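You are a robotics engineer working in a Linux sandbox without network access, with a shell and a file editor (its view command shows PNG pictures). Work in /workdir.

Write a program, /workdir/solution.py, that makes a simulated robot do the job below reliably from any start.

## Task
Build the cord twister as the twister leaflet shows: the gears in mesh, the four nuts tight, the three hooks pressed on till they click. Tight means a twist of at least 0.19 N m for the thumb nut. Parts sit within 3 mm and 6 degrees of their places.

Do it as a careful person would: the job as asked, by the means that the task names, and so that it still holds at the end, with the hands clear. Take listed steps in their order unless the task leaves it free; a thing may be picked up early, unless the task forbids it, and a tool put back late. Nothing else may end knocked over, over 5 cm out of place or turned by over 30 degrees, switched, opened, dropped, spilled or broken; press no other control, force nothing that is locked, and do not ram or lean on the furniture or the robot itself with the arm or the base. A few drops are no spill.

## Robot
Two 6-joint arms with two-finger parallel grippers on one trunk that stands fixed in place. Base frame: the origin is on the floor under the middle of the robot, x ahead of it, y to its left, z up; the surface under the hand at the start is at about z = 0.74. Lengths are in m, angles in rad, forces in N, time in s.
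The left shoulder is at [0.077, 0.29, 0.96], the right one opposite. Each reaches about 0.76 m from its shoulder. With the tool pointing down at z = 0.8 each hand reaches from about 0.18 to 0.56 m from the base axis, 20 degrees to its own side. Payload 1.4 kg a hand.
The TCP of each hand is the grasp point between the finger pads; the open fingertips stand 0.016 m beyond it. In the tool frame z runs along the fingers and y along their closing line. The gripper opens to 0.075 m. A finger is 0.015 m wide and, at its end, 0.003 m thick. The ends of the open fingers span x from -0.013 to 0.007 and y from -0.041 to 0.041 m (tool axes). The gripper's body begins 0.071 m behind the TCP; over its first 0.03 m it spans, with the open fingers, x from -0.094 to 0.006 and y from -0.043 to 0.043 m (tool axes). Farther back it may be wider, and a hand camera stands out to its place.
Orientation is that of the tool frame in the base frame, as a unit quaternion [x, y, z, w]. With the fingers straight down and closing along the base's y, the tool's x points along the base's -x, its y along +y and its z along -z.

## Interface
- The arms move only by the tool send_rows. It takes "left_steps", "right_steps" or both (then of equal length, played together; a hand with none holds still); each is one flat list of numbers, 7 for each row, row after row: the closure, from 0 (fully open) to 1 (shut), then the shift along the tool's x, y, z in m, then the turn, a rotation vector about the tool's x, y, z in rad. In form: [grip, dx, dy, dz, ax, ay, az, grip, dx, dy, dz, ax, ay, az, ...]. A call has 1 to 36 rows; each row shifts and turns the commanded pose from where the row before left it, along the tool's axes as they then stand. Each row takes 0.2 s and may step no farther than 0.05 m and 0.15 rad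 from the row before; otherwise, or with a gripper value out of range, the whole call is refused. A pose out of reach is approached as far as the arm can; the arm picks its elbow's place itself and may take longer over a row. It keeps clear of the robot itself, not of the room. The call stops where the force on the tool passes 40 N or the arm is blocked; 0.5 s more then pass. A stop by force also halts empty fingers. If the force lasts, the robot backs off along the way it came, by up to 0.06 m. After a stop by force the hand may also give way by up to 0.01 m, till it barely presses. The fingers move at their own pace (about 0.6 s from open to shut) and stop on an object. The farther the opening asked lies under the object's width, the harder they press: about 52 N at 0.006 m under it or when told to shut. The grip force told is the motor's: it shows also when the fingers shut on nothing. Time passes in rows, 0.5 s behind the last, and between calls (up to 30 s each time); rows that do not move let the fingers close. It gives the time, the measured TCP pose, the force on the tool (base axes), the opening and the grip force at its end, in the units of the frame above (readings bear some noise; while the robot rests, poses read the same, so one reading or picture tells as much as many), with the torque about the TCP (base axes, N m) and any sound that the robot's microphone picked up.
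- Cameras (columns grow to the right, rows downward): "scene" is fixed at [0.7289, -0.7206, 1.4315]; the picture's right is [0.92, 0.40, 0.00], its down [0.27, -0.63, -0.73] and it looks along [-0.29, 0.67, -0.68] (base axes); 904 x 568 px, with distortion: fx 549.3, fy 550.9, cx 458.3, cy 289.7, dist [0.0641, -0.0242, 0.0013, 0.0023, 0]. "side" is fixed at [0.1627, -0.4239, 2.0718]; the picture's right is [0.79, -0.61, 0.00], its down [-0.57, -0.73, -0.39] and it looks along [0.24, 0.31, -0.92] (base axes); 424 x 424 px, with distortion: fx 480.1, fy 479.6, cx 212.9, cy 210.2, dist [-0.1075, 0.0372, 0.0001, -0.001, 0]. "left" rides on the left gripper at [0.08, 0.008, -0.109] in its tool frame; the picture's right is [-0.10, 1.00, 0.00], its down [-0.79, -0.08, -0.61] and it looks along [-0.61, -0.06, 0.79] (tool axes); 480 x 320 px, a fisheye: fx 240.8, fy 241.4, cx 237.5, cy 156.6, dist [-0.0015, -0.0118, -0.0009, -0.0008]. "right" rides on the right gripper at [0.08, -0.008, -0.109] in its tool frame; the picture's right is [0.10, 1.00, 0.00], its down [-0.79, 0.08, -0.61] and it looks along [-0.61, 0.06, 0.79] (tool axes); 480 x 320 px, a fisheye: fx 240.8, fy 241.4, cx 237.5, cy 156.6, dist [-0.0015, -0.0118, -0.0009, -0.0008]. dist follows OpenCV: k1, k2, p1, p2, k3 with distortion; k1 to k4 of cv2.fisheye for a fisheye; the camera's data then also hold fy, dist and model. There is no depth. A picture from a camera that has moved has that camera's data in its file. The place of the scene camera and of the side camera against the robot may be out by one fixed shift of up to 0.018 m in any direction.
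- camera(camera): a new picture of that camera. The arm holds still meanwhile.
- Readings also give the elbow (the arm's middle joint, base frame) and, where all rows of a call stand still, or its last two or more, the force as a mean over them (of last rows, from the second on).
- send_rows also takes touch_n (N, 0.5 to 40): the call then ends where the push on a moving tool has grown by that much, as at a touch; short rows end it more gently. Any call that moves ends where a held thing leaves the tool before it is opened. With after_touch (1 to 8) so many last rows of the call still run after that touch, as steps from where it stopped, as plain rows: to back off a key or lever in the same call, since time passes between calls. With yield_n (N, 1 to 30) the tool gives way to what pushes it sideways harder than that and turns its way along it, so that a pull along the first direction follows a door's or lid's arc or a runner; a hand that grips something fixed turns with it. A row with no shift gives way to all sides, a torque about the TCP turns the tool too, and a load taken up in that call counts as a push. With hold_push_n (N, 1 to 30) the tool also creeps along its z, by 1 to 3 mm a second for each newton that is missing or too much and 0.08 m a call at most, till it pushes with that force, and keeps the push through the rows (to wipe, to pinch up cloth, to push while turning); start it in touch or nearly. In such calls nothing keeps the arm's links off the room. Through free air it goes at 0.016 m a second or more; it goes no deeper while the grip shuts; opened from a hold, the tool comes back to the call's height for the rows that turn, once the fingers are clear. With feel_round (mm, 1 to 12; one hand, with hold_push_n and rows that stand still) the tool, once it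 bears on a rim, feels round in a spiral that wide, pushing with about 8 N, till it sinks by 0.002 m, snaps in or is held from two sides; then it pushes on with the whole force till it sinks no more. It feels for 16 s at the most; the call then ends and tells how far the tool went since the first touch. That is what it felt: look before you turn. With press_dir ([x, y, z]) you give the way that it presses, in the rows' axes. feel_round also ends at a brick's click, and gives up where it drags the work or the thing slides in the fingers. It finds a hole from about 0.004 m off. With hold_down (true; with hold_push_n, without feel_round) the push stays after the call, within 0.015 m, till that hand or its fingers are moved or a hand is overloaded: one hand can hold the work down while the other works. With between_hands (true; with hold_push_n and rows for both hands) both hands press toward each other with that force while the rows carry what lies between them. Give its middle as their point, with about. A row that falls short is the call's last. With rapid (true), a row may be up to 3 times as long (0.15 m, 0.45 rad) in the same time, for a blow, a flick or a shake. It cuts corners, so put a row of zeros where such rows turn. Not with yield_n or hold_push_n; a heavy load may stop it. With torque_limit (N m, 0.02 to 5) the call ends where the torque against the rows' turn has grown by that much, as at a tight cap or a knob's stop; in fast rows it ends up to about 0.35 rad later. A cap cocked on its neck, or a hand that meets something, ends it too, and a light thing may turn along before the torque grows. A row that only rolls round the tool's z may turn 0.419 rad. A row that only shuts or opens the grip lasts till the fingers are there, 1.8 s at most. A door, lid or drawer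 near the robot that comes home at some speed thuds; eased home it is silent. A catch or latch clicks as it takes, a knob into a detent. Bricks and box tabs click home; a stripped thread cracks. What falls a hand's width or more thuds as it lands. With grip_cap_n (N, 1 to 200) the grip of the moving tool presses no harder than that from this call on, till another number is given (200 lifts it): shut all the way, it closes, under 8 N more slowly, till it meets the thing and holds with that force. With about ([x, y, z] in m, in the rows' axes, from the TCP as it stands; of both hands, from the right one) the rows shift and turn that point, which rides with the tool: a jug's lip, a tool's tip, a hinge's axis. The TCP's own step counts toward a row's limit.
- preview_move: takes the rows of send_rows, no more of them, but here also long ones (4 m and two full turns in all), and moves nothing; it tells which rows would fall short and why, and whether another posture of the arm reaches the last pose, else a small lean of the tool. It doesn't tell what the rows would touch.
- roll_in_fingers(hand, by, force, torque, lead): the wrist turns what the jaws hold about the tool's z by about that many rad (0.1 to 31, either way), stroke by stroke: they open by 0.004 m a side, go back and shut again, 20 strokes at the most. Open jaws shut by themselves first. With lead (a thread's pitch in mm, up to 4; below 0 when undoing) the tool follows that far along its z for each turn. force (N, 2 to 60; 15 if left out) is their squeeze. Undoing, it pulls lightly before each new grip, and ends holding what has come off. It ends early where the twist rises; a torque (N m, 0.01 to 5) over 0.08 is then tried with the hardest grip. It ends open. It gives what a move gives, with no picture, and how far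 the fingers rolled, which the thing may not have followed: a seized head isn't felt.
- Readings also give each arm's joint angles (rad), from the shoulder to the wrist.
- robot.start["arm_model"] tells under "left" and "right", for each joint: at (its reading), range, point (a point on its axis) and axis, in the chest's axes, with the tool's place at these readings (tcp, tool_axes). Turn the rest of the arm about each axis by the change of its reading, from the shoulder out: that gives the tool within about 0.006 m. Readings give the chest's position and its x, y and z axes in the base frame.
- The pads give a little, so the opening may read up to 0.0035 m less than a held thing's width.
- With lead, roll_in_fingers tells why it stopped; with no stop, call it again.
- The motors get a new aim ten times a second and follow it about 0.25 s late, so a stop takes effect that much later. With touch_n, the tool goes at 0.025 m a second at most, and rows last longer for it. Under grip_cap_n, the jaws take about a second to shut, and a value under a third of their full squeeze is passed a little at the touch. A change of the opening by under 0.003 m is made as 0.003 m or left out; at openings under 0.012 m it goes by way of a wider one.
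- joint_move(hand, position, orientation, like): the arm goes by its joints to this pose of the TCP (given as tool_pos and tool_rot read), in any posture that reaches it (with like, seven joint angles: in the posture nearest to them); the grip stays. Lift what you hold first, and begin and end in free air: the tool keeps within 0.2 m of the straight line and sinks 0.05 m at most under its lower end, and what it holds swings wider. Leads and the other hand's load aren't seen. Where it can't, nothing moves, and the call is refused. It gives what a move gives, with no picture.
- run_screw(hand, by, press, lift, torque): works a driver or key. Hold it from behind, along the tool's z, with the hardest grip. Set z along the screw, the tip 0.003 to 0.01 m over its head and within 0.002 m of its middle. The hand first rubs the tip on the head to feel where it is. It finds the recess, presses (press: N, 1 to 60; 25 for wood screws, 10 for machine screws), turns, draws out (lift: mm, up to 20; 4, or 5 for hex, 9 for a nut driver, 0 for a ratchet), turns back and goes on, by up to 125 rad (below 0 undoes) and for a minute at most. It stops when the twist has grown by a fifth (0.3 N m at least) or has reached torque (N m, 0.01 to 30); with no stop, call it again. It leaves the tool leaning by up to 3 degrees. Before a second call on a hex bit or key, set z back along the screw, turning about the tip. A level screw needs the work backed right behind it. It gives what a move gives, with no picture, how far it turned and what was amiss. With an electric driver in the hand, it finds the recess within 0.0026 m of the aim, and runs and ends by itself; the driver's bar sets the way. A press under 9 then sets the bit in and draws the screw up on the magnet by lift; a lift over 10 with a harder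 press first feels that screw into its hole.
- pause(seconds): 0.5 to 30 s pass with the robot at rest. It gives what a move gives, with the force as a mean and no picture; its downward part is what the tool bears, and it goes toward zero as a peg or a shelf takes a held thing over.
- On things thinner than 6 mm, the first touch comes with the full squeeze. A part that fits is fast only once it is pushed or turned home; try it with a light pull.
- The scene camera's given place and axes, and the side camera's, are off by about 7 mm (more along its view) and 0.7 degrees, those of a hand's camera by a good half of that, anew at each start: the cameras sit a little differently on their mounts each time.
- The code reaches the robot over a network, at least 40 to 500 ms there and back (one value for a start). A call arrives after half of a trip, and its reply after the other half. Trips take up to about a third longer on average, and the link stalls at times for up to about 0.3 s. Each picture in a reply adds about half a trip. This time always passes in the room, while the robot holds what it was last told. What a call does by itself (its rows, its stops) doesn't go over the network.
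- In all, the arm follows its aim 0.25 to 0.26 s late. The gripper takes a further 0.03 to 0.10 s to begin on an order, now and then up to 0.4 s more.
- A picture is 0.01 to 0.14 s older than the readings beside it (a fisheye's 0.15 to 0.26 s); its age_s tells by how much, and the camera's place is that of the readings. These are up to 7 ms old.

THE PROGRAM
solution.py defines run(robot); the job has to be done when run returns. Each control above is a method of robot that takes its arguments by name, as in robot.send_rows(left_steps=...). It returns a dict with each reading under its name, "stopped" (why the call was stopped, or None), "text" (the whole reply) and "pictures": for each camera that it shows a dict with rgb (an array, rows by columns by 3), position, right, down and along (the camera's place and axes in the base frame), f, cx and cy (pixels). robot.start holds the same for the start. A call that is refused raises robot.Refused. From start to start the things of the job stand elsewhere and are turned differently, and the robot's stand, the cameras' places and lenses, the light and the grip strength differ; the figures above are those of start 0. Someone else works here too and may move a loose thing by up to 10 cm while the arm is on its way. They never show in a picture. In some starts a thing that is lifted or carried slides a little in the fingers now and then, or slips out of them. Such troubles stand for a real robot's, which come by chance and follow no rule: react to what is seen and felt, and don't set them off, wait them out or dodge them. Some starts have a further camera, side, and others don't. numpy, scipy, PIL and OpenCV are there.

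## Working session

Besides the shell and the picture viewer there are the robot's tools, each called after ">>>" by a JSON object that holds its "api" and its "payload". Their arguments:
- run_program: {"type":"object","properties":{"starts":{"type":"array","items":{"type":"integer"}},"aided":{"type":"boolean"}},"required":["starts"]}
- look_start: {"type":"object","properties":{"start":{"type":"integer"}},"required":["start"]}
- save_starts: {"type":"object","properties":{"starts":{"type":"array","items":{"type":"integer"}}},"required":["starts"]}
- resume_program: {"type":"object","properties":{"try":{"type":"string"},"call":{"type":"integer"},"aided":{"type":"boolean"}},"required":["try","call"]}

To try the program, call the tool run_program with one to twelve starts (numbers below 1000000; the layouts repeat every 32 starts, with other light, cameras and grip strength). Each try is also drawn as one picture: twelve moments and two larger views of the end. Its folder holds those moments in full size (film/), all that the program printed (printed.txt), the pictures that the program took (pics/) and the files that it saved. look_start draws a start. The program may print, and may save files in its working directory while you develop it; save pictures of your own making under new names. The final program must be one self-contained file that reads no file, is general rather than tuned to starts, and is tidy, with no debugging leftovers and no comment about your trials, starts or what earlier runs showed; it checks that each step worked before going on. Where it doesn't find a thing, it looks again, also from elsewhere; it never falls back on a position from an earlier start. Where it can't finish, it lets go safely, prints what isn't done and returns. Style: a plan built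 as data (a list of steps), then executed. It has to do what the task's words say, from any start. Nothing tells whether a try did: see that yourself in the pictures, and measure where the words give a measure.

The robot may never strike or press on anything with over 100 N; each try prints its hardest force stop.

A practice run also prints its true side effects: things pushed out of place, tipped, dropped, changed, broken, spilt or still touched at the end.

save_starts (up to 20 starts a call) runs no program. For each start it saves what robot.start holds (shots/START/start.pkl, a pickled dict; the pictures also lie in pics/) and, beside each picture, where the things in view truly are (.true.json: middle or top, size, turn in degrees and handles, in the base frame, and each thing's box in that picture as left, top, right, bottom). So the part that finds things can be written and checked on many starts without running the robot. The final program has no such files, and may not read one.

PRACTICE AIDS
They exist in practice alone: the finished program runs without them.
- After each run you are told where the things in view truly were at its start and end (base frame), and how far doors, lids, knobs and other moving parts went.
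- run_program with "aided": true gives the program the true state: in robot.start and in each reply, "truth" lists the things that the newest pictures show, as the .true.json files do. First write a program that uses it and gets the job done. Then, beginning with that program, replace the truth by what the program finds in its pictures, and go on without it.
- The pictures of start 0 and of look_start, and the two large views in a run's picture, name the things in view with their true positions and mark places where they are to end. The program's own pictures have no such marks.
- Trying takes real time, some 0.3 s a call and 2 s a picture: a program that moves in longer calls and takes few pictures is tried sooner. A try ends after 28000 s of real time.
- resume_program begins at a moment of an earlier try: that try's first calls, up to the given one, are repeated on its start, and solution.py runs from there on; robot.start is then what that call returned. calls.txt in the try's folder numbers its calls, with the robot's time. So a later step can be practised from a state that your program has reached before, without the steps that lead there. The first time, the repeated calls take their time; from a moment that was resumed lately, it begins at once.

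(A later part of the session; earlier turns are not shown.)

```bash
cd /workdir && cat src/m_handle.py src/l_finder.py
```

```text
# ---------------------------------------------------------------- picking up and setting down

def carried(tool, old, new, teeth=0):
    """The tool pose that stands to a round part at the frame new as it stood to it at the frame old."""
    rotation = turn(align(old[:3, 2], new[:3, 2]))
    if teeth:
        spin = heading(new[:3, :3].T @ rotation @ old[:3, 0])
        rotation = turn(-wrap(spin, 2 * np.pi / teeth) * new[:3, 2]) @ rotation
    return pose(rotation, new[:3, 3] - rotation @ old[:3, 3]) @ tool


class Handler(Finder):
    """Picks parts up and sets them down, watching them with the hand cameras."""

    def pick(self, part, move):
        hand, kind = move.hand, part.kind

        def grasp(body):
            return carried(move.pick, part.frame, body.frame, kind.teeth * kind.meshes)

        hand.gap = move.width + SPARE_GAP
        self.travel(hand, shifted(move.pick, HOVER * move.pick_way), rest=3)
        seen, score, _ = track(part, hand.look(), self.others(part))
        if score > LEAST_FIT and np.linalg.norm((seen.middle - part.middle)[:2]) > 8 * MM:
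            self.parts[self.parts.index(part)] = self.settled(kind, seen)
            raise Trouble(f"the {kind.name} lies elsewhere than it seemed to")
        part.unsure = True
        if score < LEAST_FIT:
            raise Trouble(f"the {kind.name} is not where it was")
        hand.exit = shifted(grasp(seen), HOVER * move.pick_way)
        for steps in ((33, 26, 19, 14), (9, 4, 0)):
            hand.go([shifted(grasp(seen), s * MM * move.pick_way) for s in steps], rest=3)
            closer, score, share = track(Body(part.shape, seen.frame, seen.doubt + spread(0.6 * MM, 0.2 * DEG)),
                                         hand.look(), self.others(part))
            if score < 0.6 * LEAST_FIT and share > 0.4:
                raise Trouble(f"the {kind.name} is not between the fingers")
            seen = closer if score > LEAST_FIT else seen
        hand.settle(grasp(seen), 1.2 * MM, 2)
        before = inverse(hand.frame) @ seen.frame
        hand.set_gap(0, rest=2, grip_cap_n=7)
        hand.set_gap(0, rest=2, grip_cap_n=200)
        if abs(hand.width + 1.5 * MM - move.width) > 3 * MM:
            found = hand.width
            hand.set_gap(max(move.width, found) + SPARE_GAP)
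            raise Trouble(f"the fingers closed to {found / MM:.0f} mm on the {kind.name}")
        self.take(hand, part, before)
        load = hand.balls(hand.width, hand.load)[len(hand.balls(hand.width)):]
        lifts = shifted(hand.aim, np.outer([35, 50, 65], UP) * MM)
        hand.exit = lifts[np.argmax(clearance(load, lifts, self.others()) > 3 * MM)]
        hand.withdraw()
        self.inspect(hand, hand.look())

    def take(self, hand, part, frame):
        """Notes the part as held. The pads centre it and bring its axis into their plane."""
        axis = frame[:3, 2] * [1, 0, 1]
        nearest = frame[:3, 3] - frame[:3, 2] * (frame[:3, 3] @ frame[:3, 2])
        frame = shifted(swung(frame, nearest, align(frame[:3, 2], axis)), [0, -nearest[1], 0])
        doubt = spread(np.array([0.8, 0.3, 0.8]) * MM, np.array([0.5, 1.5, 0.5]) * DEG)
        hand.load = Body(part.shape, frame, doubt + spin_doubt(frame, (3 if part.kind.teeth else 20) * DEG))
        hand.part, hand.grip, hand.clicked = part, hand.width, False
        self.parts.remove(part)

    def inspect(self, hand, shot):
        """Brings the pose of the held part up to date; it may have slid or turned between the pads."""
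        if hand.width < hand.grip - 4 * MM:
            raise Trouble(f"the {hand.part.kind.name} has slipped from the fingers")
        load, view = hand.load, shot.from_tool()
        if hand.part.kind is LID and abs(unit(load.frame[:3, 3] - view.eye) @ load.frame[:3, 2]) < 0.15:
            return
        others = [Body(b.shape, inverse(shot.tool) @ b.frame) for b in self.others()]
        doubt = load.doubt + spread(np.array([0.3, 0.05, 0.3]) * MM, 0.3 * DEG) + spin_doubt(load.frame, 1.5 * DEG)
        rolls = np.radians([0, -2.5, 2.5, -5, 5] if hand.part.kind is LID else [0])
        found = [track(Body(load.shape, load.frame @ pose(about("z", roll)), doubt), view, others) for roll in rolls]
        best, score, _ = max(found, key=lambda entry: view.evidence(entry[0], others))
        if score < 1.3 * GOOD_FIT:
            doubt = doubt + spread(np.array([3, 0.1, 3]) * MM, np.array([1, 5, 1]) * DEG)
            to_beat = 1.2 * view.evidence(best, others) + 3
            for frame in [swung(best.frame, 5 * MM * UP, [0, angle, 0]) for angle in np.radians([0, -10, 10, -22, 22])]:
                body, slid_score, _ = track(Body(load.shape, frame, doubt), view, others)
                evidence = view.evidence(body, others) * (1 - 0.3 * abs(difference(body.frame, load.frame)[4]))
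                if evidence > to_beat:
                    best, score, to_beat = body, slid_score, evidence
        if score > 0.8 * LEAST_FIT:
            hand.load = best

    def let_go(self, hand, way):
        """Opens the fingers and leaves the part along the way."""
        part = hand.part
        part.frame, part.unsure = hand.frame @ hand.load.frame, True
        hand.load = hand.part = None
        self.parts.append(part)
        hand.exit = shifted(hand.aim, HOVER * way)
        hand.set_gap(hand.grip + 1.5 * MM + SPARE_GAP, rest=1)
        hand.withdraw()

    def set_down(self, hand, tool, way):
        """Lowers the part to where the tool pose has it, till the bench bears it."""
        self.travel(hand, shifted(tool, 14 * MM * UP))
        hand.exit = hand.aim
        hand.lower(tool[2, 3] - 14 * MM)
        hand.ease()
        self.let_go(hand, way)

    def free_spots(self, *skip):
        """Roomy places on the mat: the handiest one for each hand, and for both."""
        x, y = grid(np.arange(-175, 100, 12), np.arange(-290, 291, 12))
        points = self.on_bench(np.c_[x, y], -30)
        room = np.min([body.distance(points + 12 * MM * UP, 0.12) for body in self.others(*skip)], 0)
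        strain = np.array([abs(np.linalg.norm((points - hand.arm.root)[:, :2], axis=1) - 0.4) for hand in self.hands])
        costs = [reach / 0.1 + 4 * (1 - room / 0.12) ** 2 + 9 * (room < 35 * MM) for reach in (*strain, strain.max(0))]
        spots = []
        for cost in costs:
            if all(np.linalg.norm(points[cost.argmin()] - spot) > 30 * MM for spot in spots):
                spots.append(points[cost.argmin()])
        return spots

    def put_away(self, hand):
        """Sets the held part down on a free spot, in whatever way the hand can. The cover goes back to its rails."""
        kind, spots = hand.part.kind, self.free_spots()
        gentle = [frame for spot in spots for frame in resting_frames(kind, spot)[0]]
        turns = about("z", np.radians(np.arange(0, 360, 20))) @ tool_axes(0, np.radians([[0], [25], [50]]))
        attitudes_in_hand = turns.reshape(-1, 3, 3) @ hand.load.frame[:3, :3]
        anyhow = [laid_on(kind.shape, axes, spot) for spot in spots for axes in attitudes_in_hand]
        if kind is LID:
            gentle, anyhow = [hand.part.frame], spins(self.base.frame @ pose(place=RAILS.middle * [1, 1, 0] + RAILS.high * UP))
        for frames in (gentle, anyhow):
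            stances = Stances([hand], kind, np.array(frames), inverse(hand.load.frame)[None], np.array([hand.grip]))
            stances.check(np.arange(len(stances.cost)), self.obstacles)
            if np.isfinite(stances.cost).any():
                best = stances.cost.argmin()
                return self.set_down(hand, stances.tools[best], stances.ways[best])
        raise Trouble(f"there is no place to set the {kind.name} down")

    def free_hands(self):
        """Brings both hands into free air with nothing in them."""
        for hand in self.hands:
            if hand.part and hand.width < hand.grip - 4 * MM:
                self.let_go(hand, UP)
            if not hand.part and hand.gap < MM:
                hand.set_gap(hand.width + STROKE_GAP, grip_cap_n=200)
            hand.withdraw()
            if hand.part:
                self.inspect(hand, hand.look())
                self.put_away(hand)

    def regain(self):
        """Frees the hands and finds every part that is missing or may have moved."""
        self.free_hands()
        for part in [part for part in self.parts if part.unsure]:
            self.look_anew(part)
        for kind in KINDS:
            self.find_again(kind)


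# ---------------------------------------------------------------- taking stock

SWEEP = [(-170, 300), (100, 300), (140, 170), (140, 50), (-170, 80), (-170, -80), (140, -50), (140, -170), (20, -330),
         (-170, -320)]
LEAST_FIT, GOOD_FIT = 0.3, 0.43


class Finder(Cell):
    """Finds the loose parts: first their places on a chart of the bench, then their poses from close by."""

    def missing(self, kind):
        known = self.parts + [hand.part for hand in self.hands if hand.part]
        return kind.count - sum(part.kind is kind for part in known)

    def beware(self):
        """Keeps the hands above the height that the parts not yet found may have."""
        self.level = HIGH_LEVEL if self.missing(DRIVE) or self.missing(PINION) else LOW_LEVEL

    def on_bench(self, places, z):
        return apply(self.base.frame, np.c_[places, np.full(len(places), z)] * MM)

    def sweep(self, targets, elevation):
        return [self.look_at(target, 0.24, elevation) for target in targets]

    def take_stock(self):
        self.beware()
        self.survey += self.sweep(self.on_bench(SWEEP, -30), 75)
        self.fixtures += Chart(self.base, self.survey, self.others(), 20 * MM).cloth()
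        for kind in KINDS:
            homes = self.on_bench(RACK_HOLES, 0) if kind is PINION else []
            self.search(kind, self.survey, homes)
        self.survey = []
        for kind in KINDS:
            self.find_again(kind)

    def find_again(self, kind, place=None):
        """Finds the missing parts of the kind, around the place or else anywhere on the bench."""
        self.beware()
        if place is not None:
            self.search(kind, self.sweep(place + 70 * MM * ring_marks(0, 0, 0, 1)[::3, :3], 70))
        for elevation, strict in ((75, 1), (55, 0.85)):
            if self.missing(kind):
                self.search(kind, self.sweep(self.on_bench(SWEEP + [(0, 0)], -30), elevation), strict=strict)
        if self.missing(kind):
            raise Trouble(f"a {kind.name} is nowhere to be seen")

    def search(self, kind, shots, homes=(), strict=1):
        for home in homes:
            self.examine(kind, home)
        if self.missing(kind):
            screens = [body for body in self.fixtures[:1] + self.others() if (kind, body.shape) != (LID, RAILS)]
            chart = Chart(self.base, shots, screens, kind.height)
            for place in chart.places(kind)[:self.missing(kind) + 5]:
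                taken = any(np.linalg.norm(part.middle[:2] - place[:2]) < 16 * MM for part in self.parts)
                if self.missing(kind) and not taken:
                    self.examine(kind, place, strict=strict)

    def supports(self, kind, place):
        """The heights of what a part of the kind may rest on at the place, the likeliest first."""
        if kind is PINION and np.linalg.norm((self.on_bench(RACK_HOLES, 0) - place)[:, :2], axis=1).min() < 10 * MM:
            return [PLATE_LEVEL - 4 * MM]
        levels = [PLATE_LEVEL + RAILS.high[2]] if kind is LID else []
        for body in self.fixtures + self.parts:
            if body.shape in (TABLE, MAT, RACK, BASE, COVER):
                slab, local = body.shape.corners[0], apply(inverse(body.frame), place)
                if np.all((local > slab.min(0))[:2] & (local < slab.max(0))[:2]):
                    levels.append(body.frame[2, 3] + slab[:, 2].max())
        return sorted(levels or [TABLE_LEVEL], reverse=True)[:1 + (kind is LID)]

    def examine(self, kind, place, last=None, strict=1):
        """Looks at the place from two sides, and notes the part of the kind there. last is a frame it may have."""
        levels = self.supports(kind, place)
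        target = np.r_[place[:2], levels[0] + kind.height]
        distance, shots = max(0.16, 0.11 + 1.5 * kind.shape.radius), []
        guesses = [] if last is None else [last]
        for count in (2, 3):
            while len(shots) < count:
                shots.append(self.look_at(target, distance, unlike=shots))
            found = [follow(kind, Body(kind.shape, frame, spread(4 * MM, 5 * DEG)), shots, self.others()) for frame in guesses]
            for level in levels:
                if all(score < kind.proof for _, score in found[len(guesses):]):
                    found.append(identify(kind, np.r_[target[:2], level + kind.height], level, shots, self.others()))
            body, score = likeliest(found, shots, self.others())
            if not 0.6 * LEAST_FIT < score < 1.1 * kind.proof:
                break
            guesses, target = [body.frame], body.middle
        if score < strict * kind.proof:
            return False
        self.parts.append(self.settled(kind, body))
        self.beware()
        return True

    def settled(self, kind, body):
        """The part at the body's pose, laid on what bears it."""
        axis, frame, lean = body.frame[:3, 2], body.frame, 4 * DEG
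        tilt = min(np.radians(kind.tilts), key=lambda tilt: abs(tilt - np.arccos(axis[2])))
        if abs(tilt - np.arccos(axis[2])) < min(7 * DEG, 4 * MM / kind.shape.radius):
            flat = np.r_[np.sin(tilt) * unit(axis[:2]), np.cos(tilt)]
            frame, lean = swung(frame, body.middle, align(axis, flat)), 0.7 * DEG
        skin = apply(frame, kind.shape.skin)
        feet = skin if lean > DEG else [np.r_[apply(frame, kind.core)[:2], skin[:, 2].min()]]
        sink = [min(foot[2] - np.array(self.supports(kind, foot)), key=abs) for foot in feet]
        doubt = spread(np.array([3, 3, 3.5]) * MM, [lean, lean, 3 * DEG]) + spin_doubt(frame, 5 * DEG)
        return Part(kind, shifted(frame, -min(sink) * (abs(min(sink)) < 8 * MM) * UP), doubt)

    def look_anew(self, part):
        """Finds a part that may have moved."""
        self.parts.remove(part)
        self.beware()
        if not self.examine(part.kind, part.middle, part.frame):
            self.find_again(part.kind, part.middle)
```

```bash
cd /workdir && cat src/f_hand.py && cat dev/h.py && cat dev/mock.py
```

```text
# ---------------------------------------------------------------- hand

FINGER_BACK = np.array([(-7.2, 0, 16), (-17.7, 0, 5), (-27.2, 0, -10), (-36.6, 0, -25), (-46.9, 0, -40)])
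FINGER_OUTSIDE = np.array([(6.3, 2.3, 16), (6.8, 4.2, 3), (6.7, 6.6, -10), (8.4, 9.4, -22), (8.6, 14.7, -35),
                           (9.0, 20.3, -50)])
# Cross sections of a finger: z, then from and to in x, then its thickness.
FINGER_CUTS = np.array([(16, -7, 6.5, 3), (3, -17, 7, 4.8), (-10, -27, 7, 7.2), (-22, -35, 8, 10), (-40, -49, 9, 18),
                        (-55, -72, 9, 25), (-71, -94, 9, 27)])
OPENING = 75 * MM
# Under load the links bend on by this share of what the joints give, which the readings do not show.
FLEX = 0.1
# The springs of the joints, in N m per rad.
SPRINGS = np.array([200, 550, 200, 12, 12, 12.0])
IDLE_HAND = Shape(hulls=[box((-110, -50, -290), (20, 50, 16)), box((0, -25, -130), (100, 25, -90))])


def hand_shape(width):
    """Fingers and palm, as they block the hand camera's view."""
    hulls = [box((-94, -46, -105), (9, 46, -66))]
    for side, (a, b) in itertools.product((1, -1), ((0, 2), (2, 3), (3, 6))):
        hulls.append([(x, side * (width / MM / 2 + y), z) for z, back, front, thick in FINGER_CUTS[[a, b]]
                      for x in (back, front) for y in (0.6, thick)])
    return Shape(hulls=hulls)


@functools.lru_cache(maxsize=64)
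def hand_balls(width):
    """Balls (x, y, z, radius) that fill the fingers, the palm and the wrist."""
    balls = []
    for z in (14.5, 11, 7, 3, -2, -7, -13, -20, -28, -38, -49, -61):
        back, front, thick = (np.interp(-z, -FINGER_CUTS[:, 0], FINGER_CUTS[:, k]) for k in (1, 2, 3))
        radius = thick / 2
        count = int(np.ceil((front - back - thick) / max(3.5, 1.3 * radius))) + 1
        balls += [(x, side * (width / MM / 2 + radius), z, radius)
                  for x in np.linspace(back + radius, front - radius, count) for side in (1, -1)]
    balls += [(x, y, -78, 17) for x in np.linspace(-80, -16, 4) for y in np.linspace(-34, 34, 5)]
    balls += [(-4, y, z, 10) for y in np.linspace(-36, 36, 9) for z in (-69, -86)]
    balls += [(-44, 0, z, 36) for z in (-120, -150, -180)] + [(-44, 0, -225, 48), (-95, 0, -168, 40)]
    return np.array(balls) * MM


def camera_balls(camera):
    """Balls that fill the hand camera and its rod."""
    lens = camera[:3, 3] / MM
    housing = lens - 4 * camera[:3, 2]
    balls = [(*(housing + camera[:3, :3] @ corner), 8) for corner in box((-6, -6, -6), (6, 6, 6))]
    balls += [(*(lens + share * (np.array([-44, 0, -112]) - lens)), 6) for share in np.linspace(0.12, 0.75, 9)]
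    return np.array(balls) * MM


class Hand:
    """Moves one arm. Its public poses are true ones; the motors' readings differ by the joint offsets."""

    def __init__(self, robot, side):
        start = robot.start
        self.robot, self.side = robot, side
        self.arm = Arm(start["arm_model"][side], np.array(start["chest position"]))
        self.told_mount = inverse(self.arm.start) @ Shot(start["pictures"][side]).told
        self.mount, self.offsets, self.stand = self.told_mount, np.zeros(6), np.zeros(3)
        self.command = self.arm.start
        self.gap, self.load, self.part, self.exit = OPENING, None, None, None
        self.tried, self.clicked = [], False
        self.note(start)

    def note(self, reply):
        self.reply = reply
        self.reading = pose(Rotation.from_quat(reply[self.side + "_tool_rot"]).as_matrix(),
                            reply[self.side + "_tool_pos"])
        self.width = reply[self.side + "_grip_width"]
        self.clicked |= "snap" in reply["text"]
        self.force, self.torque = (np.array(reply[self.side + name]) for name in ("_contact_force", "_ft_torque"))

    def true(self, reading):
        return self.frame_at(self.arm.joints(reading))

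    def joints(self, frame):
        return self.arm.joints(shifted(frame, -self.stand)) - self.offsets

    def frame_at(self, joints):
        return shifted(self.arm.forward(joints + self.offsets), self.stand)

    def margin(self, frame):
        return self.arm.margin(self.joints(frame))

    def balls(self, width, load=None):
        """Balls that fill the hand and the load, a body in the tool's axes."""
        balls = np.vstack([hand_balls(width), camera_balls(self.mount)])
        if load is None:
            return balls
        skin = apply(load.frame, np.vstack([load.shape.bulk.skin, load.shape.marks[::8, :3]]))
        return np.vstack([balls, np.c_[skin, np.zeros(len(skin))]])

    def staleness(self, frames):
        """A cost for poses like those at which something has gone wrong before."""
        cost = np.zeros(len(frames))
        for old in self.tried:
            apart = np.linalg.norm(frames[:, :3, 3] - old[:3, 3], axis=1) / (30 * MM)
            askew = np.linalg.norm(frames[:, :3, :3] - old[:3, :3], axis=(1, 2)) / 0.7
            cost += 3 * np.clip(1 - np.maximum(apart, askew) ** 2, 0, 1)
        return cost

    def bodies(self):
        """Bodies around the hand and its forearm as they stand."""
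        wrist, elbow = apply(self.aim, -self.arm.reach), np.array(self.reply[self.side + "_elbow"])
        limb = Shape(hulls=[np.vstack([box(end / MM - 50, end / MM + 50) for end in (wrist, elbow)])])
        return [Body(IDLE_HAND, self.aim), Body(limb, pose())]

    def held(self):
        """The load as a body in the room, if there is one."""
        return [Body(self.load.shape, self.frame @ self.load.frame)] if self.load else []

    def within_reach(self, frame):
        return self.frame_at(np.clip(self.joints(frame), self.arm.low, self.arm.high))

    @property
    def frame(self):
        joints = self.arm.joints(self.reading)
        return self.frame_at(joints + FLEX * (joints - self.arm.joints(self.command)))

    @property
    def aim(self):
        return self.true(self.command)

    def rows(self, frames, gaps, stride, twist):
        """Rows that take the command through the frames, none longer than stride or twist."""
        rows, command = [], self.command
        joints = np.clip(self.joints(np.array(frames)), self.arm.low, self.arm.high)
        for target, gap in zip(self.arm.forward(joints), gaps):
            step = difference(target, command)
            count = int(np.ceil(max(np.linalg.norm(step[:3]) / stride, np.linalg.norm(step[3:]) / twist, 1e-9)))
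            for _ in range(count):
                local = command[:3, :3].T @ step.reshape(2, 3).T / count
                command = nudged(command, step / count)
                rows.append(([float(np.clip(1 - gap / OPENING, 0, 1)), *local.T.ravel().tolist()], command))
        return rows

    def play(self, frames, gaps=None, rest=0, stride=0.045, twist=0.14, **options):
        """Commands the frames in turn and rests for some rows. Gives why it stopped early, if it did."""
        frames = list(frames) + [frames[-1]] * rest
        gaps = list(np.broadcast_to(self.gap if gaps is None else gaps, len(frames) - rest))
        rows = self.rows(frames, gaps + gaps[-1:] * rest, stride, twist)
        for first in range(0, len(rows), 36):
            chunk = rows[first:first + 36]
            reply = self.robot.send_rows(**{self.side + "_steps": [x for row, _ in chunk for x in row]}, **options)
            self.note(reply)
            self.command, self.gap = chunk[-1][1], (1 - chunk[-1][0][0]) * OPENING
            if reply["stopped"] or "out of reach" in reply["text"]:
                self.command = self.reading
                return reply["stopped"] or "out of reach"
        return None

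    def go(self, frames, rest=0, **options):
        """Moves through free air."""
        stopped = self.play(frames, rest=rest, **options)
        if stopped:
            raise Trouble(f"the {self.side} hand was stopped: {stopped}")

    def settle(self, target, within=0.5 * MM, tries=4):
        """Corrects for the joints' friction till the hand is at the target."""
        for _ in range(tries):
            miss = difference(target, self.frame)
            if np.linalg.norm(miss[:3]) < within and np.linalg.norm(miss[3:]) < 12 * within:
                break
            self.go([nudged(self.aim, 0.75 * miss)], rest=2)

    def anchor(self):
        """Makes the command known, by a move of the joints to the nearest pose with some reach to spare."""
        goal = self.arm.forward(np.clip(self.arm.joints(self.reading), self.arm.low + 0.05, self.arm.high - 0.05))
        like = np.maximum(self.reply[self.side + "_joint angles"], [-9, -9, -9, self.arm.low[2] + 0.1, -9, -9, -9])
        self.note(self.robot.joint_move(hand=self.side, position=goal[:3, 3].tolist(), like=like.tolist(),
                                        orientation=Rotation.from_matrix(goal[:3, :3]).as_quat().tolist()))
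        self.command = goal

    def lower(self, bottom, step=2.5 * MM, line=None):
        """Lowers the hand down to the height bottom, and tells whether it was held up before.

        While the hand is above the pose line, its load is steered to pass where that pose has it.
        """
        free = None
        while self.frame[2, 3] > bottom:
            before, aim = self.frame[2, 3], shifted(self.aim, -step * UP)
            if free is not None and line is not None and before > line[2, 3]:
                load = self.load.frame
                gains = [0.7, 0.7, 0, 0, 0, 0.6 * (self.load.shape.radius > 60 * MM)]
                aim = nudged(aim @ load, gains * difference(line @ load, self.frame @ load)) @ inverse(load)
            self.go([aim], rest=2, stride=5 * MM)
            state = np.array([self.frame[2, 3] - self.aim[2, 3], self.force[2]])
            free = state if free is None else free
            lag, push = state - free
            if lag > 5 * MM or push > 4 or (lag > 2 * MM and push > 1.5 and before - self.frame[2, 3] < 0.4 * step):
                return True
        return False

    def press(self, pushes, floor):
        """Presses the load down with these forces in turn, keeping it upright, till it clicks or gets to the floor."""
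        start = self.frame
        origin = (start @ self.load.frame)[:3, 3]
        for push in pushes:
            mouth, joints = (self.frame @ self.load.frame)[:3, 3], self.joints(self.frame)
            if self.clicked or self.frame[2, 3] < floor or np.linalg.norm((mouth - origin)[:2]) > 6 * MM:
                break
            _, slope = jacobian(lambda step: (self.frame_at(joints + step) @ self.load.frame)[:3, 3], np.zeros(6))
            give, aside = slope.T / SPRINGS[:, None], 0.6 * self.force * [1, 1, 0]
            aside = aside / max(1, np.linalg.norm(slope @ give @ aside) / (2 * MM))
            aim = self.frame_at(self.joints(self.aim) + give @ (aside - 0.8 * (push - self.force[2]) * UP))
            aim = shifted(aim, 0.4 * (origin - mouth) * [1, 1, 0])
            aim = swung(aim, mouth, 0.7 * difference(start, self.frame)[3:])
            if self.play([aim], rest=2, stride=0.01, twist=0.04):
                break
        self.ease()

    def ease(self):
        """Stops pressing."""
        self.go([self.frame], rest=2, stride=0.01, twist=0.04)

    def withdraw(self):
        """Goes straight back to where the hand last was in free air."""
        if self.exit is not None:
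            self.go([self.exit], rest=3, stride=8 * MM, twist=0.05)
            self.exit = None

    def set_gap(self, gap, **options):
        self.go([self.aim], gaps=gap, **options)

    def look(self):
        shot = Shot(self.robot.camera(camera=self.side)["pictures"][self.side])
        shot.hand, shot.width, shot.reading = self, self.width, shot.told @ inverse(self.told_mount)
        self.place_shot(shot)
        return shot

    def place_shot(self, shot):
        shot.tool = self.true(shot.reading)
        shot.frame = shot.tool @ self.mount
        shot.blockers = [Body(hand_shape(shot.width), shot.tool)]


def find_mount(hand, shots):
    """The camera's true place on the hand, and its doubt, from the outline of the dark fingers."""
    def outline(shot, mount):
        shot.frame = mount
        marks, inward = [], []
        for side in (1, -1):
            for line, way in ((FINGER_BACK, side), (FINGER_OUTSIDE, -side)):
                if line is FINGER_OUTSIDE or shot.width > 30 * MM:
                    marks.append(path_marks((line + (0, shot.width / MM / 2 + 0.6, 0)) * (1, side, 1), 2.5))
                    inward += [way] * len(marks[-1])
        points, directions = np.vstack(marks)[:, :3] * MM, np.vstack(marks)[:, 3:]
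        pixels = shot.pixels(points)
        along = unit(shot.pixels(points + 1e-4 * directions) - pixels)
        normals = np.c_[-along[:, 1], along[:, 0]]
        return points, pixels, normals * (np.sign(normals[:, 0]) * inward)[:, None]

    def darkening(shot, pixels, normals, half):
        return (shot.sample(pixels - half * normals) - shot.sample(pixels + half * normals)).mean(-1)

    shifts = np.stack(grid(np.arange(-24, 25.0), np.arange(-24, 25.0)), -1)
    score = 0
    for shot in shots:
        _, pixels, normals = outline(shot, hand.told_mount)
        score = score + darkening(shot, pixels + shifts[:, None], normals, 3).clip(-30, 30).mean(1)
    sideways = -shifts[score.argmax()] / shots[0].focal * np.linalg.norm(hand.told_mount[:3, 3])
    mount = shifted(hand.told_mount, hand.told_mount[:3, :2] @ sideways)
    known = np.linalg.inv(spread(4 * MM, 0.35 * DEG))
    for sigma in (5, 4, 3, 2, 1.5, 1, 1):
        normal, pull = known, known @ difference(mount, hand.told_mount)
        for shot in shots:
            points, pixels, normals = outline(shot, mount)
            steps = np.arange(-2 * sigma, 2 * sigma + 0.01, 0.1)
            contrast = darkening(shot, pixels + steps[:, None, None] * normals, normals, 0.8)
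            best = (contrast * np.exp(-0.1 * (steps / sigma) ** 2)[:, None]).argmax(0)
            targets = pixels + steps[best, None] * normals

            def misses(step):
                shot.frame = nudged(mount, step)
                return ((shot.pixels(points) - targets) * normals).sum(1)

            miss, slope = jacobian(misses, np.zeros(6))
            weights = np.clip(contrast.max(0) / 12 - 0.2, 0, 1) / (1 + (miss / (0.6 * sigma)) ** 2) / len(shots)
            normal, pull = normal + slope.T @ (weights[:, None] * slope), pull + slope.T @ (weights * miss)
        mount = nudged(mount, -np.linalg.solve(normal, pull))
    return mount, np.linalg.inv(normal)

# full-plan harness with logs and checkpoints. set RESUME={start:(try,step)} / STOP before exec
exec(open('/workdir/dev/rt.py').read())
START=int(os.getcwd().split('start')[-1])
def _things(r):
    t=r.last_truth;return t['things'] if isinstance(t,dict) else (t or [])
def nearest_truth(r,kind,c):
    T=[t for t in _things(r) if KINDS_BY.get(t['name']) is kind]
    if not T: return 'no truth'
    t=min(T,key=lambda t:np.linalg.norm(np.array(t['centre'])-c));return f"TRUE {mm(np.array(t['centre'])-c,0)} tilt {t['tilt']} yaw {t['yaw']}"
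def wrapfn(owner,name,after=None,before=None,quiet=False):
    f=getattr(owner,name)
    def g(*a,**k):
        if before: before(*a,**k)
        v=VERBOSE[0];t0=time.process_time()
        if quiet: VERBOSE[0]=0
        try: r=f(*a,**k)
        finally: VERBOSE[0]=v
        if after: after(r,time.process_time()-t0,*a,**k)
        return r
    g.__name__=f.__name__;g.__qualname__=f.__qualname__;g.__module__=f.__module__;setattr(owner,name,g)
def ov(shot,body,others,tag):
    n=len(TRACKS);TRACKS.append(0);os.makedirs('ov',exist_ok=True)
    half=min(200,int(max(body.shape.radius*1.3,.03)*240/np.linalg.norm(body.middle-shot.eye)));z=max(2,int(round(150/half)))
    im=draw(shot,[body],z,others,centre=body.middle,half=half,gamma=.75);cv2.putText(im,f'{n} {tag}',(3,14),0,.5,(0,255,255));cv2.imwrite(f'ov/{n:03d}.jpg',im);return n
def tiltof(T): return round(float(np.degrees(np.arctan2(-T[2,0],-T[2,2]))))
def _id(r,t,kind,place,level,shots,others):
    n=[ov(s,_track(Body(kind.shape,r[0].frame,spread(.003,.01)),s,others)[0],others,f'id {r[1]:.2f}') for s in shots]
    os.makedirs('id',exist_ok=True);dump((kind,place,level,shots,others,_things(ROBOT[0])),f'id/{n[0]:03d}.pkl')
    say(f'  IDENT ov{n} {kind.name} at {mm(r[0].middle,0)} asked {mm(place,0)} sc {r[1]:.2f} tilt {dg(np.arccos(r[0].frame[2,2]),0)} head {dg(heading(r[0].frame[:3,2]),0)} {t:.1f}s',nearest_truth(ROBOT[0],kind,r[0].middle))
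wrapfn(M,'identify',_id,quiet=True);wrapfn(M,'follow',quiet=True)
def _pm(m,t,hands,part,goals,spots,obs):
    if spots or goals[0][0] is not part.frame or not is_easy(m): say(f'  PLAN {part.kind.name} at {mm(part.middle,0)} spots {len(spots)} {t:.1f}s ->',m and f'{m.hand.side} cost {m.cost:.1f} w {m.width*1e3:.0f} tilt {tiltof(m.pick)}>{tiltof(m.put)} final {m.final} to {mm(m.goal[:3,3],0)}')
wrapfn(M,'plan_move',_pm)
_ins={}
def _insb(c,hand,shot):
    _ins['f']=hand.load.frame;os.makedirs('ins',exist_ok=True);dump((hand.load,hand.part.kind,shot,c.others(),_things(ROBOT[0])),f'ins/{len(TRACKS):03d}.pkl')
def _insa(r,t,c,hand,shot):
    v=shot.from_tool();o=[Body(b.shape,inverse(shot.tool)@b.frame) for b in c.others()];sc,sh=v.match(hand.load,o)
    say(f'  INSPECT ov{ov(v,hand.load,o,"held")} sc {sc:.2f} sh {sh:.2f} moved {pdiff(hand.load.frame,_ins["f"])} at {mm(hand.load.frame[:3,3])} tilt {dg(np.arccos((shot.tool@hand.load.frame)[2,2]))}',nearest_truth(ROBOT[0],hand.part.kind,apply(shot.tool,hand.load.middle)))
wrapfn(M.Handler,'inspect',_insa,_insb,quiet=True)
def _ga(r,t,c,part,seat,shot,high):
    B=_sb[0];_l=max(LASTT[-3:],key=lambda e:e[1]);_lt=((inverse(B)@_l[0].frame)[:3,3]-seat.place,_l[1]);b=Body(part.shape,B@inverse(c.base.frame)@part.frame)
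    say(f'  GAUGE ov{ov(shot,b,c.others(part),"gauge")} {part.kind.name} {r} h {mm(_lt[0][2])} sc {_lt[1]:.2f}/ {shot.match(b,c.others(part))[0]:.2f}',nearest_truth(ROBOT[0],part.kind,part.middle))
wrapfn(M.Builder,'gauge',_ga,quiet=True)
_sb=[None]
def _sba(r,t,c,shot): _sb[0]=r.frame;say('  SIGHT',pdiff(r.frame,c.base.frame),mm(np.sqrt(np.diag(r.doubt))[:3]))
wrapfn(M.Builder,'sight_base',_sba,quiet=True)
def _wa(r,t,c,h,s):
    o=c.partner(h);e=apply(o.frame,o.mount[:3,3]);e1=apply(h.frame,h.mount[:3,3]);m=h.held()[0].middle;NOTE.append('W' if r else 'noW')
    say(f'  WATCH {r} {t:.1f}s dist {mm(np.linalg.norm(m-e),0)} elev {dg(np.arcsin(unit(e-m)[2]),0)} apart {dg(np.arccos(unit(e-m)@unit(e1-m)),0)}')
wrapfn(M.Builder,'watch',_wa)
wrapfn(M.Builder,'cross_check',before=lambda c,h,s,b,shot:(os.makedirs('cc',exist_ok=True),dump((c,h.side,s,b,shot),f'cc/{len(TRACKS):03d}.pkl'),say('  CROSS')))
wrapfn(M.Builder,'sight_seat',lambda r,t,c,s,shot:s.kind is STRAND_HOOK and say('  SHAFT',pdiff(r,_sb[0])),quiet=True)
wrapfn(M.Builder,'plan_strokes',lambda r,t,c,n:say(f'  STROKES {r[0].side} tilt {tiltof(r[1])} at {mm(r[1][:3,3])} {dg(r[2])}..{dg(r[3])} {t:.1f}s'))
wrapfn(M.Builder,'line_up',lambda r,t,c,h,s,tool,height,w:say('  LINED',pdiff(h.frame,r)))
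wrapfn(M.Builder,'slide_on',lambda r,t,c,h,s,tool,rest:say('  SLID',r,pdiff(h.frame,tool),'rest',mm(rest)))
wrapfn(M.Builder,'click_on',lambda r,t,c,h,tool:(say('  CLICK',r,pdiff(h.frame,tool)),NOTE.append('snap' if r else 'JAM')))
wrapfn(M.Builder,'enter',lambda r,t,c,h,rim:(say('  ENTER',r,pdiff(h.frame@h.load.frame,rim@h.load.frame),'F',h.force),NOTE.append(h.part.kind.name[-3:] if r else 'x')))
def _pp(f,t,c,p): say(f'  PUSH {p.kind.name} at {mm(apply(inverse(c.base.frame),p.middle),0)} {t:.0f}s',f and f'{f[0].side} gap {f[1]} tilt {dg(np.arccos(-f[2][2,2]),0)} q {dg(f[0].joints(f[2]),0)} by {mm(f[3],0)}');NOTE.append('push' if f else 'nopush')
wrapfn(M,'plan_push',_pp)
_easef=M.Hand.ease
def _ease(h):
    if h.load is not None: say('  EASE F',h.force,'axis',dg((h.frame@h.load.frame)[:2,2]),'z',mm((h.frame@h.load.frame)[:3,3]))
    _easef(h)
_ease.__name__='ease';M.Hand.ease=_ease
wrapfn(M.Builder,'jiggle',before=lambda c,h,r,t:(say('  JIGGLE',mm(r)),NOTE.append('jig')))
_lowf=M.Hand.lower
def _low(h,bottom,step=.0025,line=None):
    if line is None: return _lowf(h,bottom,step)
    tr=[];go=h.go
    def g(*a,**k): go(*a,**k);tr.append(difference(h.frame@h.load.frame,line@h.load.frame))
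    h.go=g
    try: r=_lowf(h,bottom,step,line)
    finally: del h.go
    fr=[d for d in tr if d[2]>-.001] or tr[:1]
    say(f'  TAP {h.part.kind.name} {"blocked" if r else "IN"} free {mm(fr[-1][:3])} {dg(fr[-1][3:])} end {mm(tr[-1][:3])} tilt {tiltof(h.frame)}');return r
_low.__name__='lower';M.Hand.lower=_low
ROBOT=[None];NOTE=[]
def _print(*a): say('!!!',*a);print(f'#{ROBOT[0].n}',*a)
M.print=_print
def run(robot):
    t0=time.time();res=globals().get('RESUME',{}).get(START);VERBOSE[0]=2
    if res:
        d=f'/workdir/runs/{res[0]}_start{START}';n=int([l for l in open(d+'/log.txt') if l.startswith(f'== checkpoint {res[1]} ')][-1].split()[4])
        robot=Spy(robot,n);builder,k=undump(f'{d}/cp_{res[1]}.pkl',robot),res[1]
        plan=builder.plan
    else:
        robot=Spy(robot);builder=Builder(robot);plan=builder.plan=[s for s in M.make_plan() if not globals().get('SKIP',lambda n:False)(s[0])];k=0
    ROBOT[0]=robot
    try:
        if 'experiment' in globals(): return experiment(robot,builder,plan)
        while plan and k<globals().get('STOP',99):
            dump(builder,f'cp_{k}.pkl');say(f'== checkpoint {k} call {robot.n} {plan[0][0]} real {time.time()-t0:.0f} cpu {time.process_time():.0f} MB {__import__("resource").getrusage(0).ru_maxrss//1024}')
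            if not M.carry_out(builder,*plan[0]): break
            plan.pop(0);k+=1
        dump(builder,f'cp_{k}e.pkl');say(f'== checkpoint {k}e call {robot.n}')
        M.carry_out(builder,'clear',M.clear_hands)
    except Exception:
        say(traceback.format_exc());print(traceback.format_exc().split('\n')[-2:])
    print('left',len(plan),plan and plan[0][0],' '.join(NOTE),f'calls {robot.n} real {time.time()-t0:.0f} cpu {time.process_time():.0f} MB {__import__("resource").getrusage(0).ru_maxrss//1024}')
exec(open('/workdir/dev/off.py').read())
import truthlib
def mock(i):
    st,T=truthlib.load(i);cell=Builder(type('r',(),{'start':st}))
    cv=np.array([t for t in T if t['name']=='gear cover'][0]['centre'])
    cell.set_base(Body(BASE,pose(place=[cv[0]-.035,cv[1]+.224,PLATE_LEVEL])))
    cell.fixtures[-1]=Body(LEAFLET,cell.base.frame@pose(place=LEAFLET_PLACE))
    for h in cell.hands: h.command=h.reading=cell.rest_pose(h)
    for t in T:
        k=KINDS_BY[t['name']];R=about('z',np.radians(t['yaw']+(90 if k is LID else 0)))@about('y',np.radians(t['tilt']))
        F=pose(R,np.array(t['centre'])-R@k.shape.middle)
        p=Part(k,F,spread(.001,.01))
        if t['tilt']>3:
            low=apply(F,k.shape.skin)[:,2].min();lv=min((TABLE_LEVEL,MAT_LEVEL,.786),key=lambda v:abs(v-low))
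            if abs(lv-low)<.0045: p.frame=shifted(F,UP*(lv-low))
        cell.parts.append(p)
    cell.beware()
    return cell
def tilt(T): return int(round(np.degrees(np.arctan2(-T[2,0],-T[2,2]))))
def local(cell,p): return mm(apply(inverse(cell.base.frame),p.middle),0)[:2].astype(int).tolist()
def pickable(cell,p):
    axes=p.frame[:3,:3];level=np.arctan2(-axes[2,1],-axes[2,0]) if abs(axes[2,2])<.99 else 0.
    try: s=Stances(cell.hands,p.kind,spins(p.frame,level),p.kind.grasps,p.kind.widths)
    except Exception as e: return None
    c=s.cost+p.kind.flaws[s.grasp];o=np.argsort(c)
    for ch in np.array_split(o,1+len(o)//200):
        if len(ch): s.check(ch,lambda h:cell.obstacles(h,[p]))
        c=np.where(s.checked,s.cost+p.kind.flaws[s.grasp],np.inf)
        if np.isfinite(c).any(): return round(c.min(),1),tilt(s.tools[c.argmin()])
    return None
```

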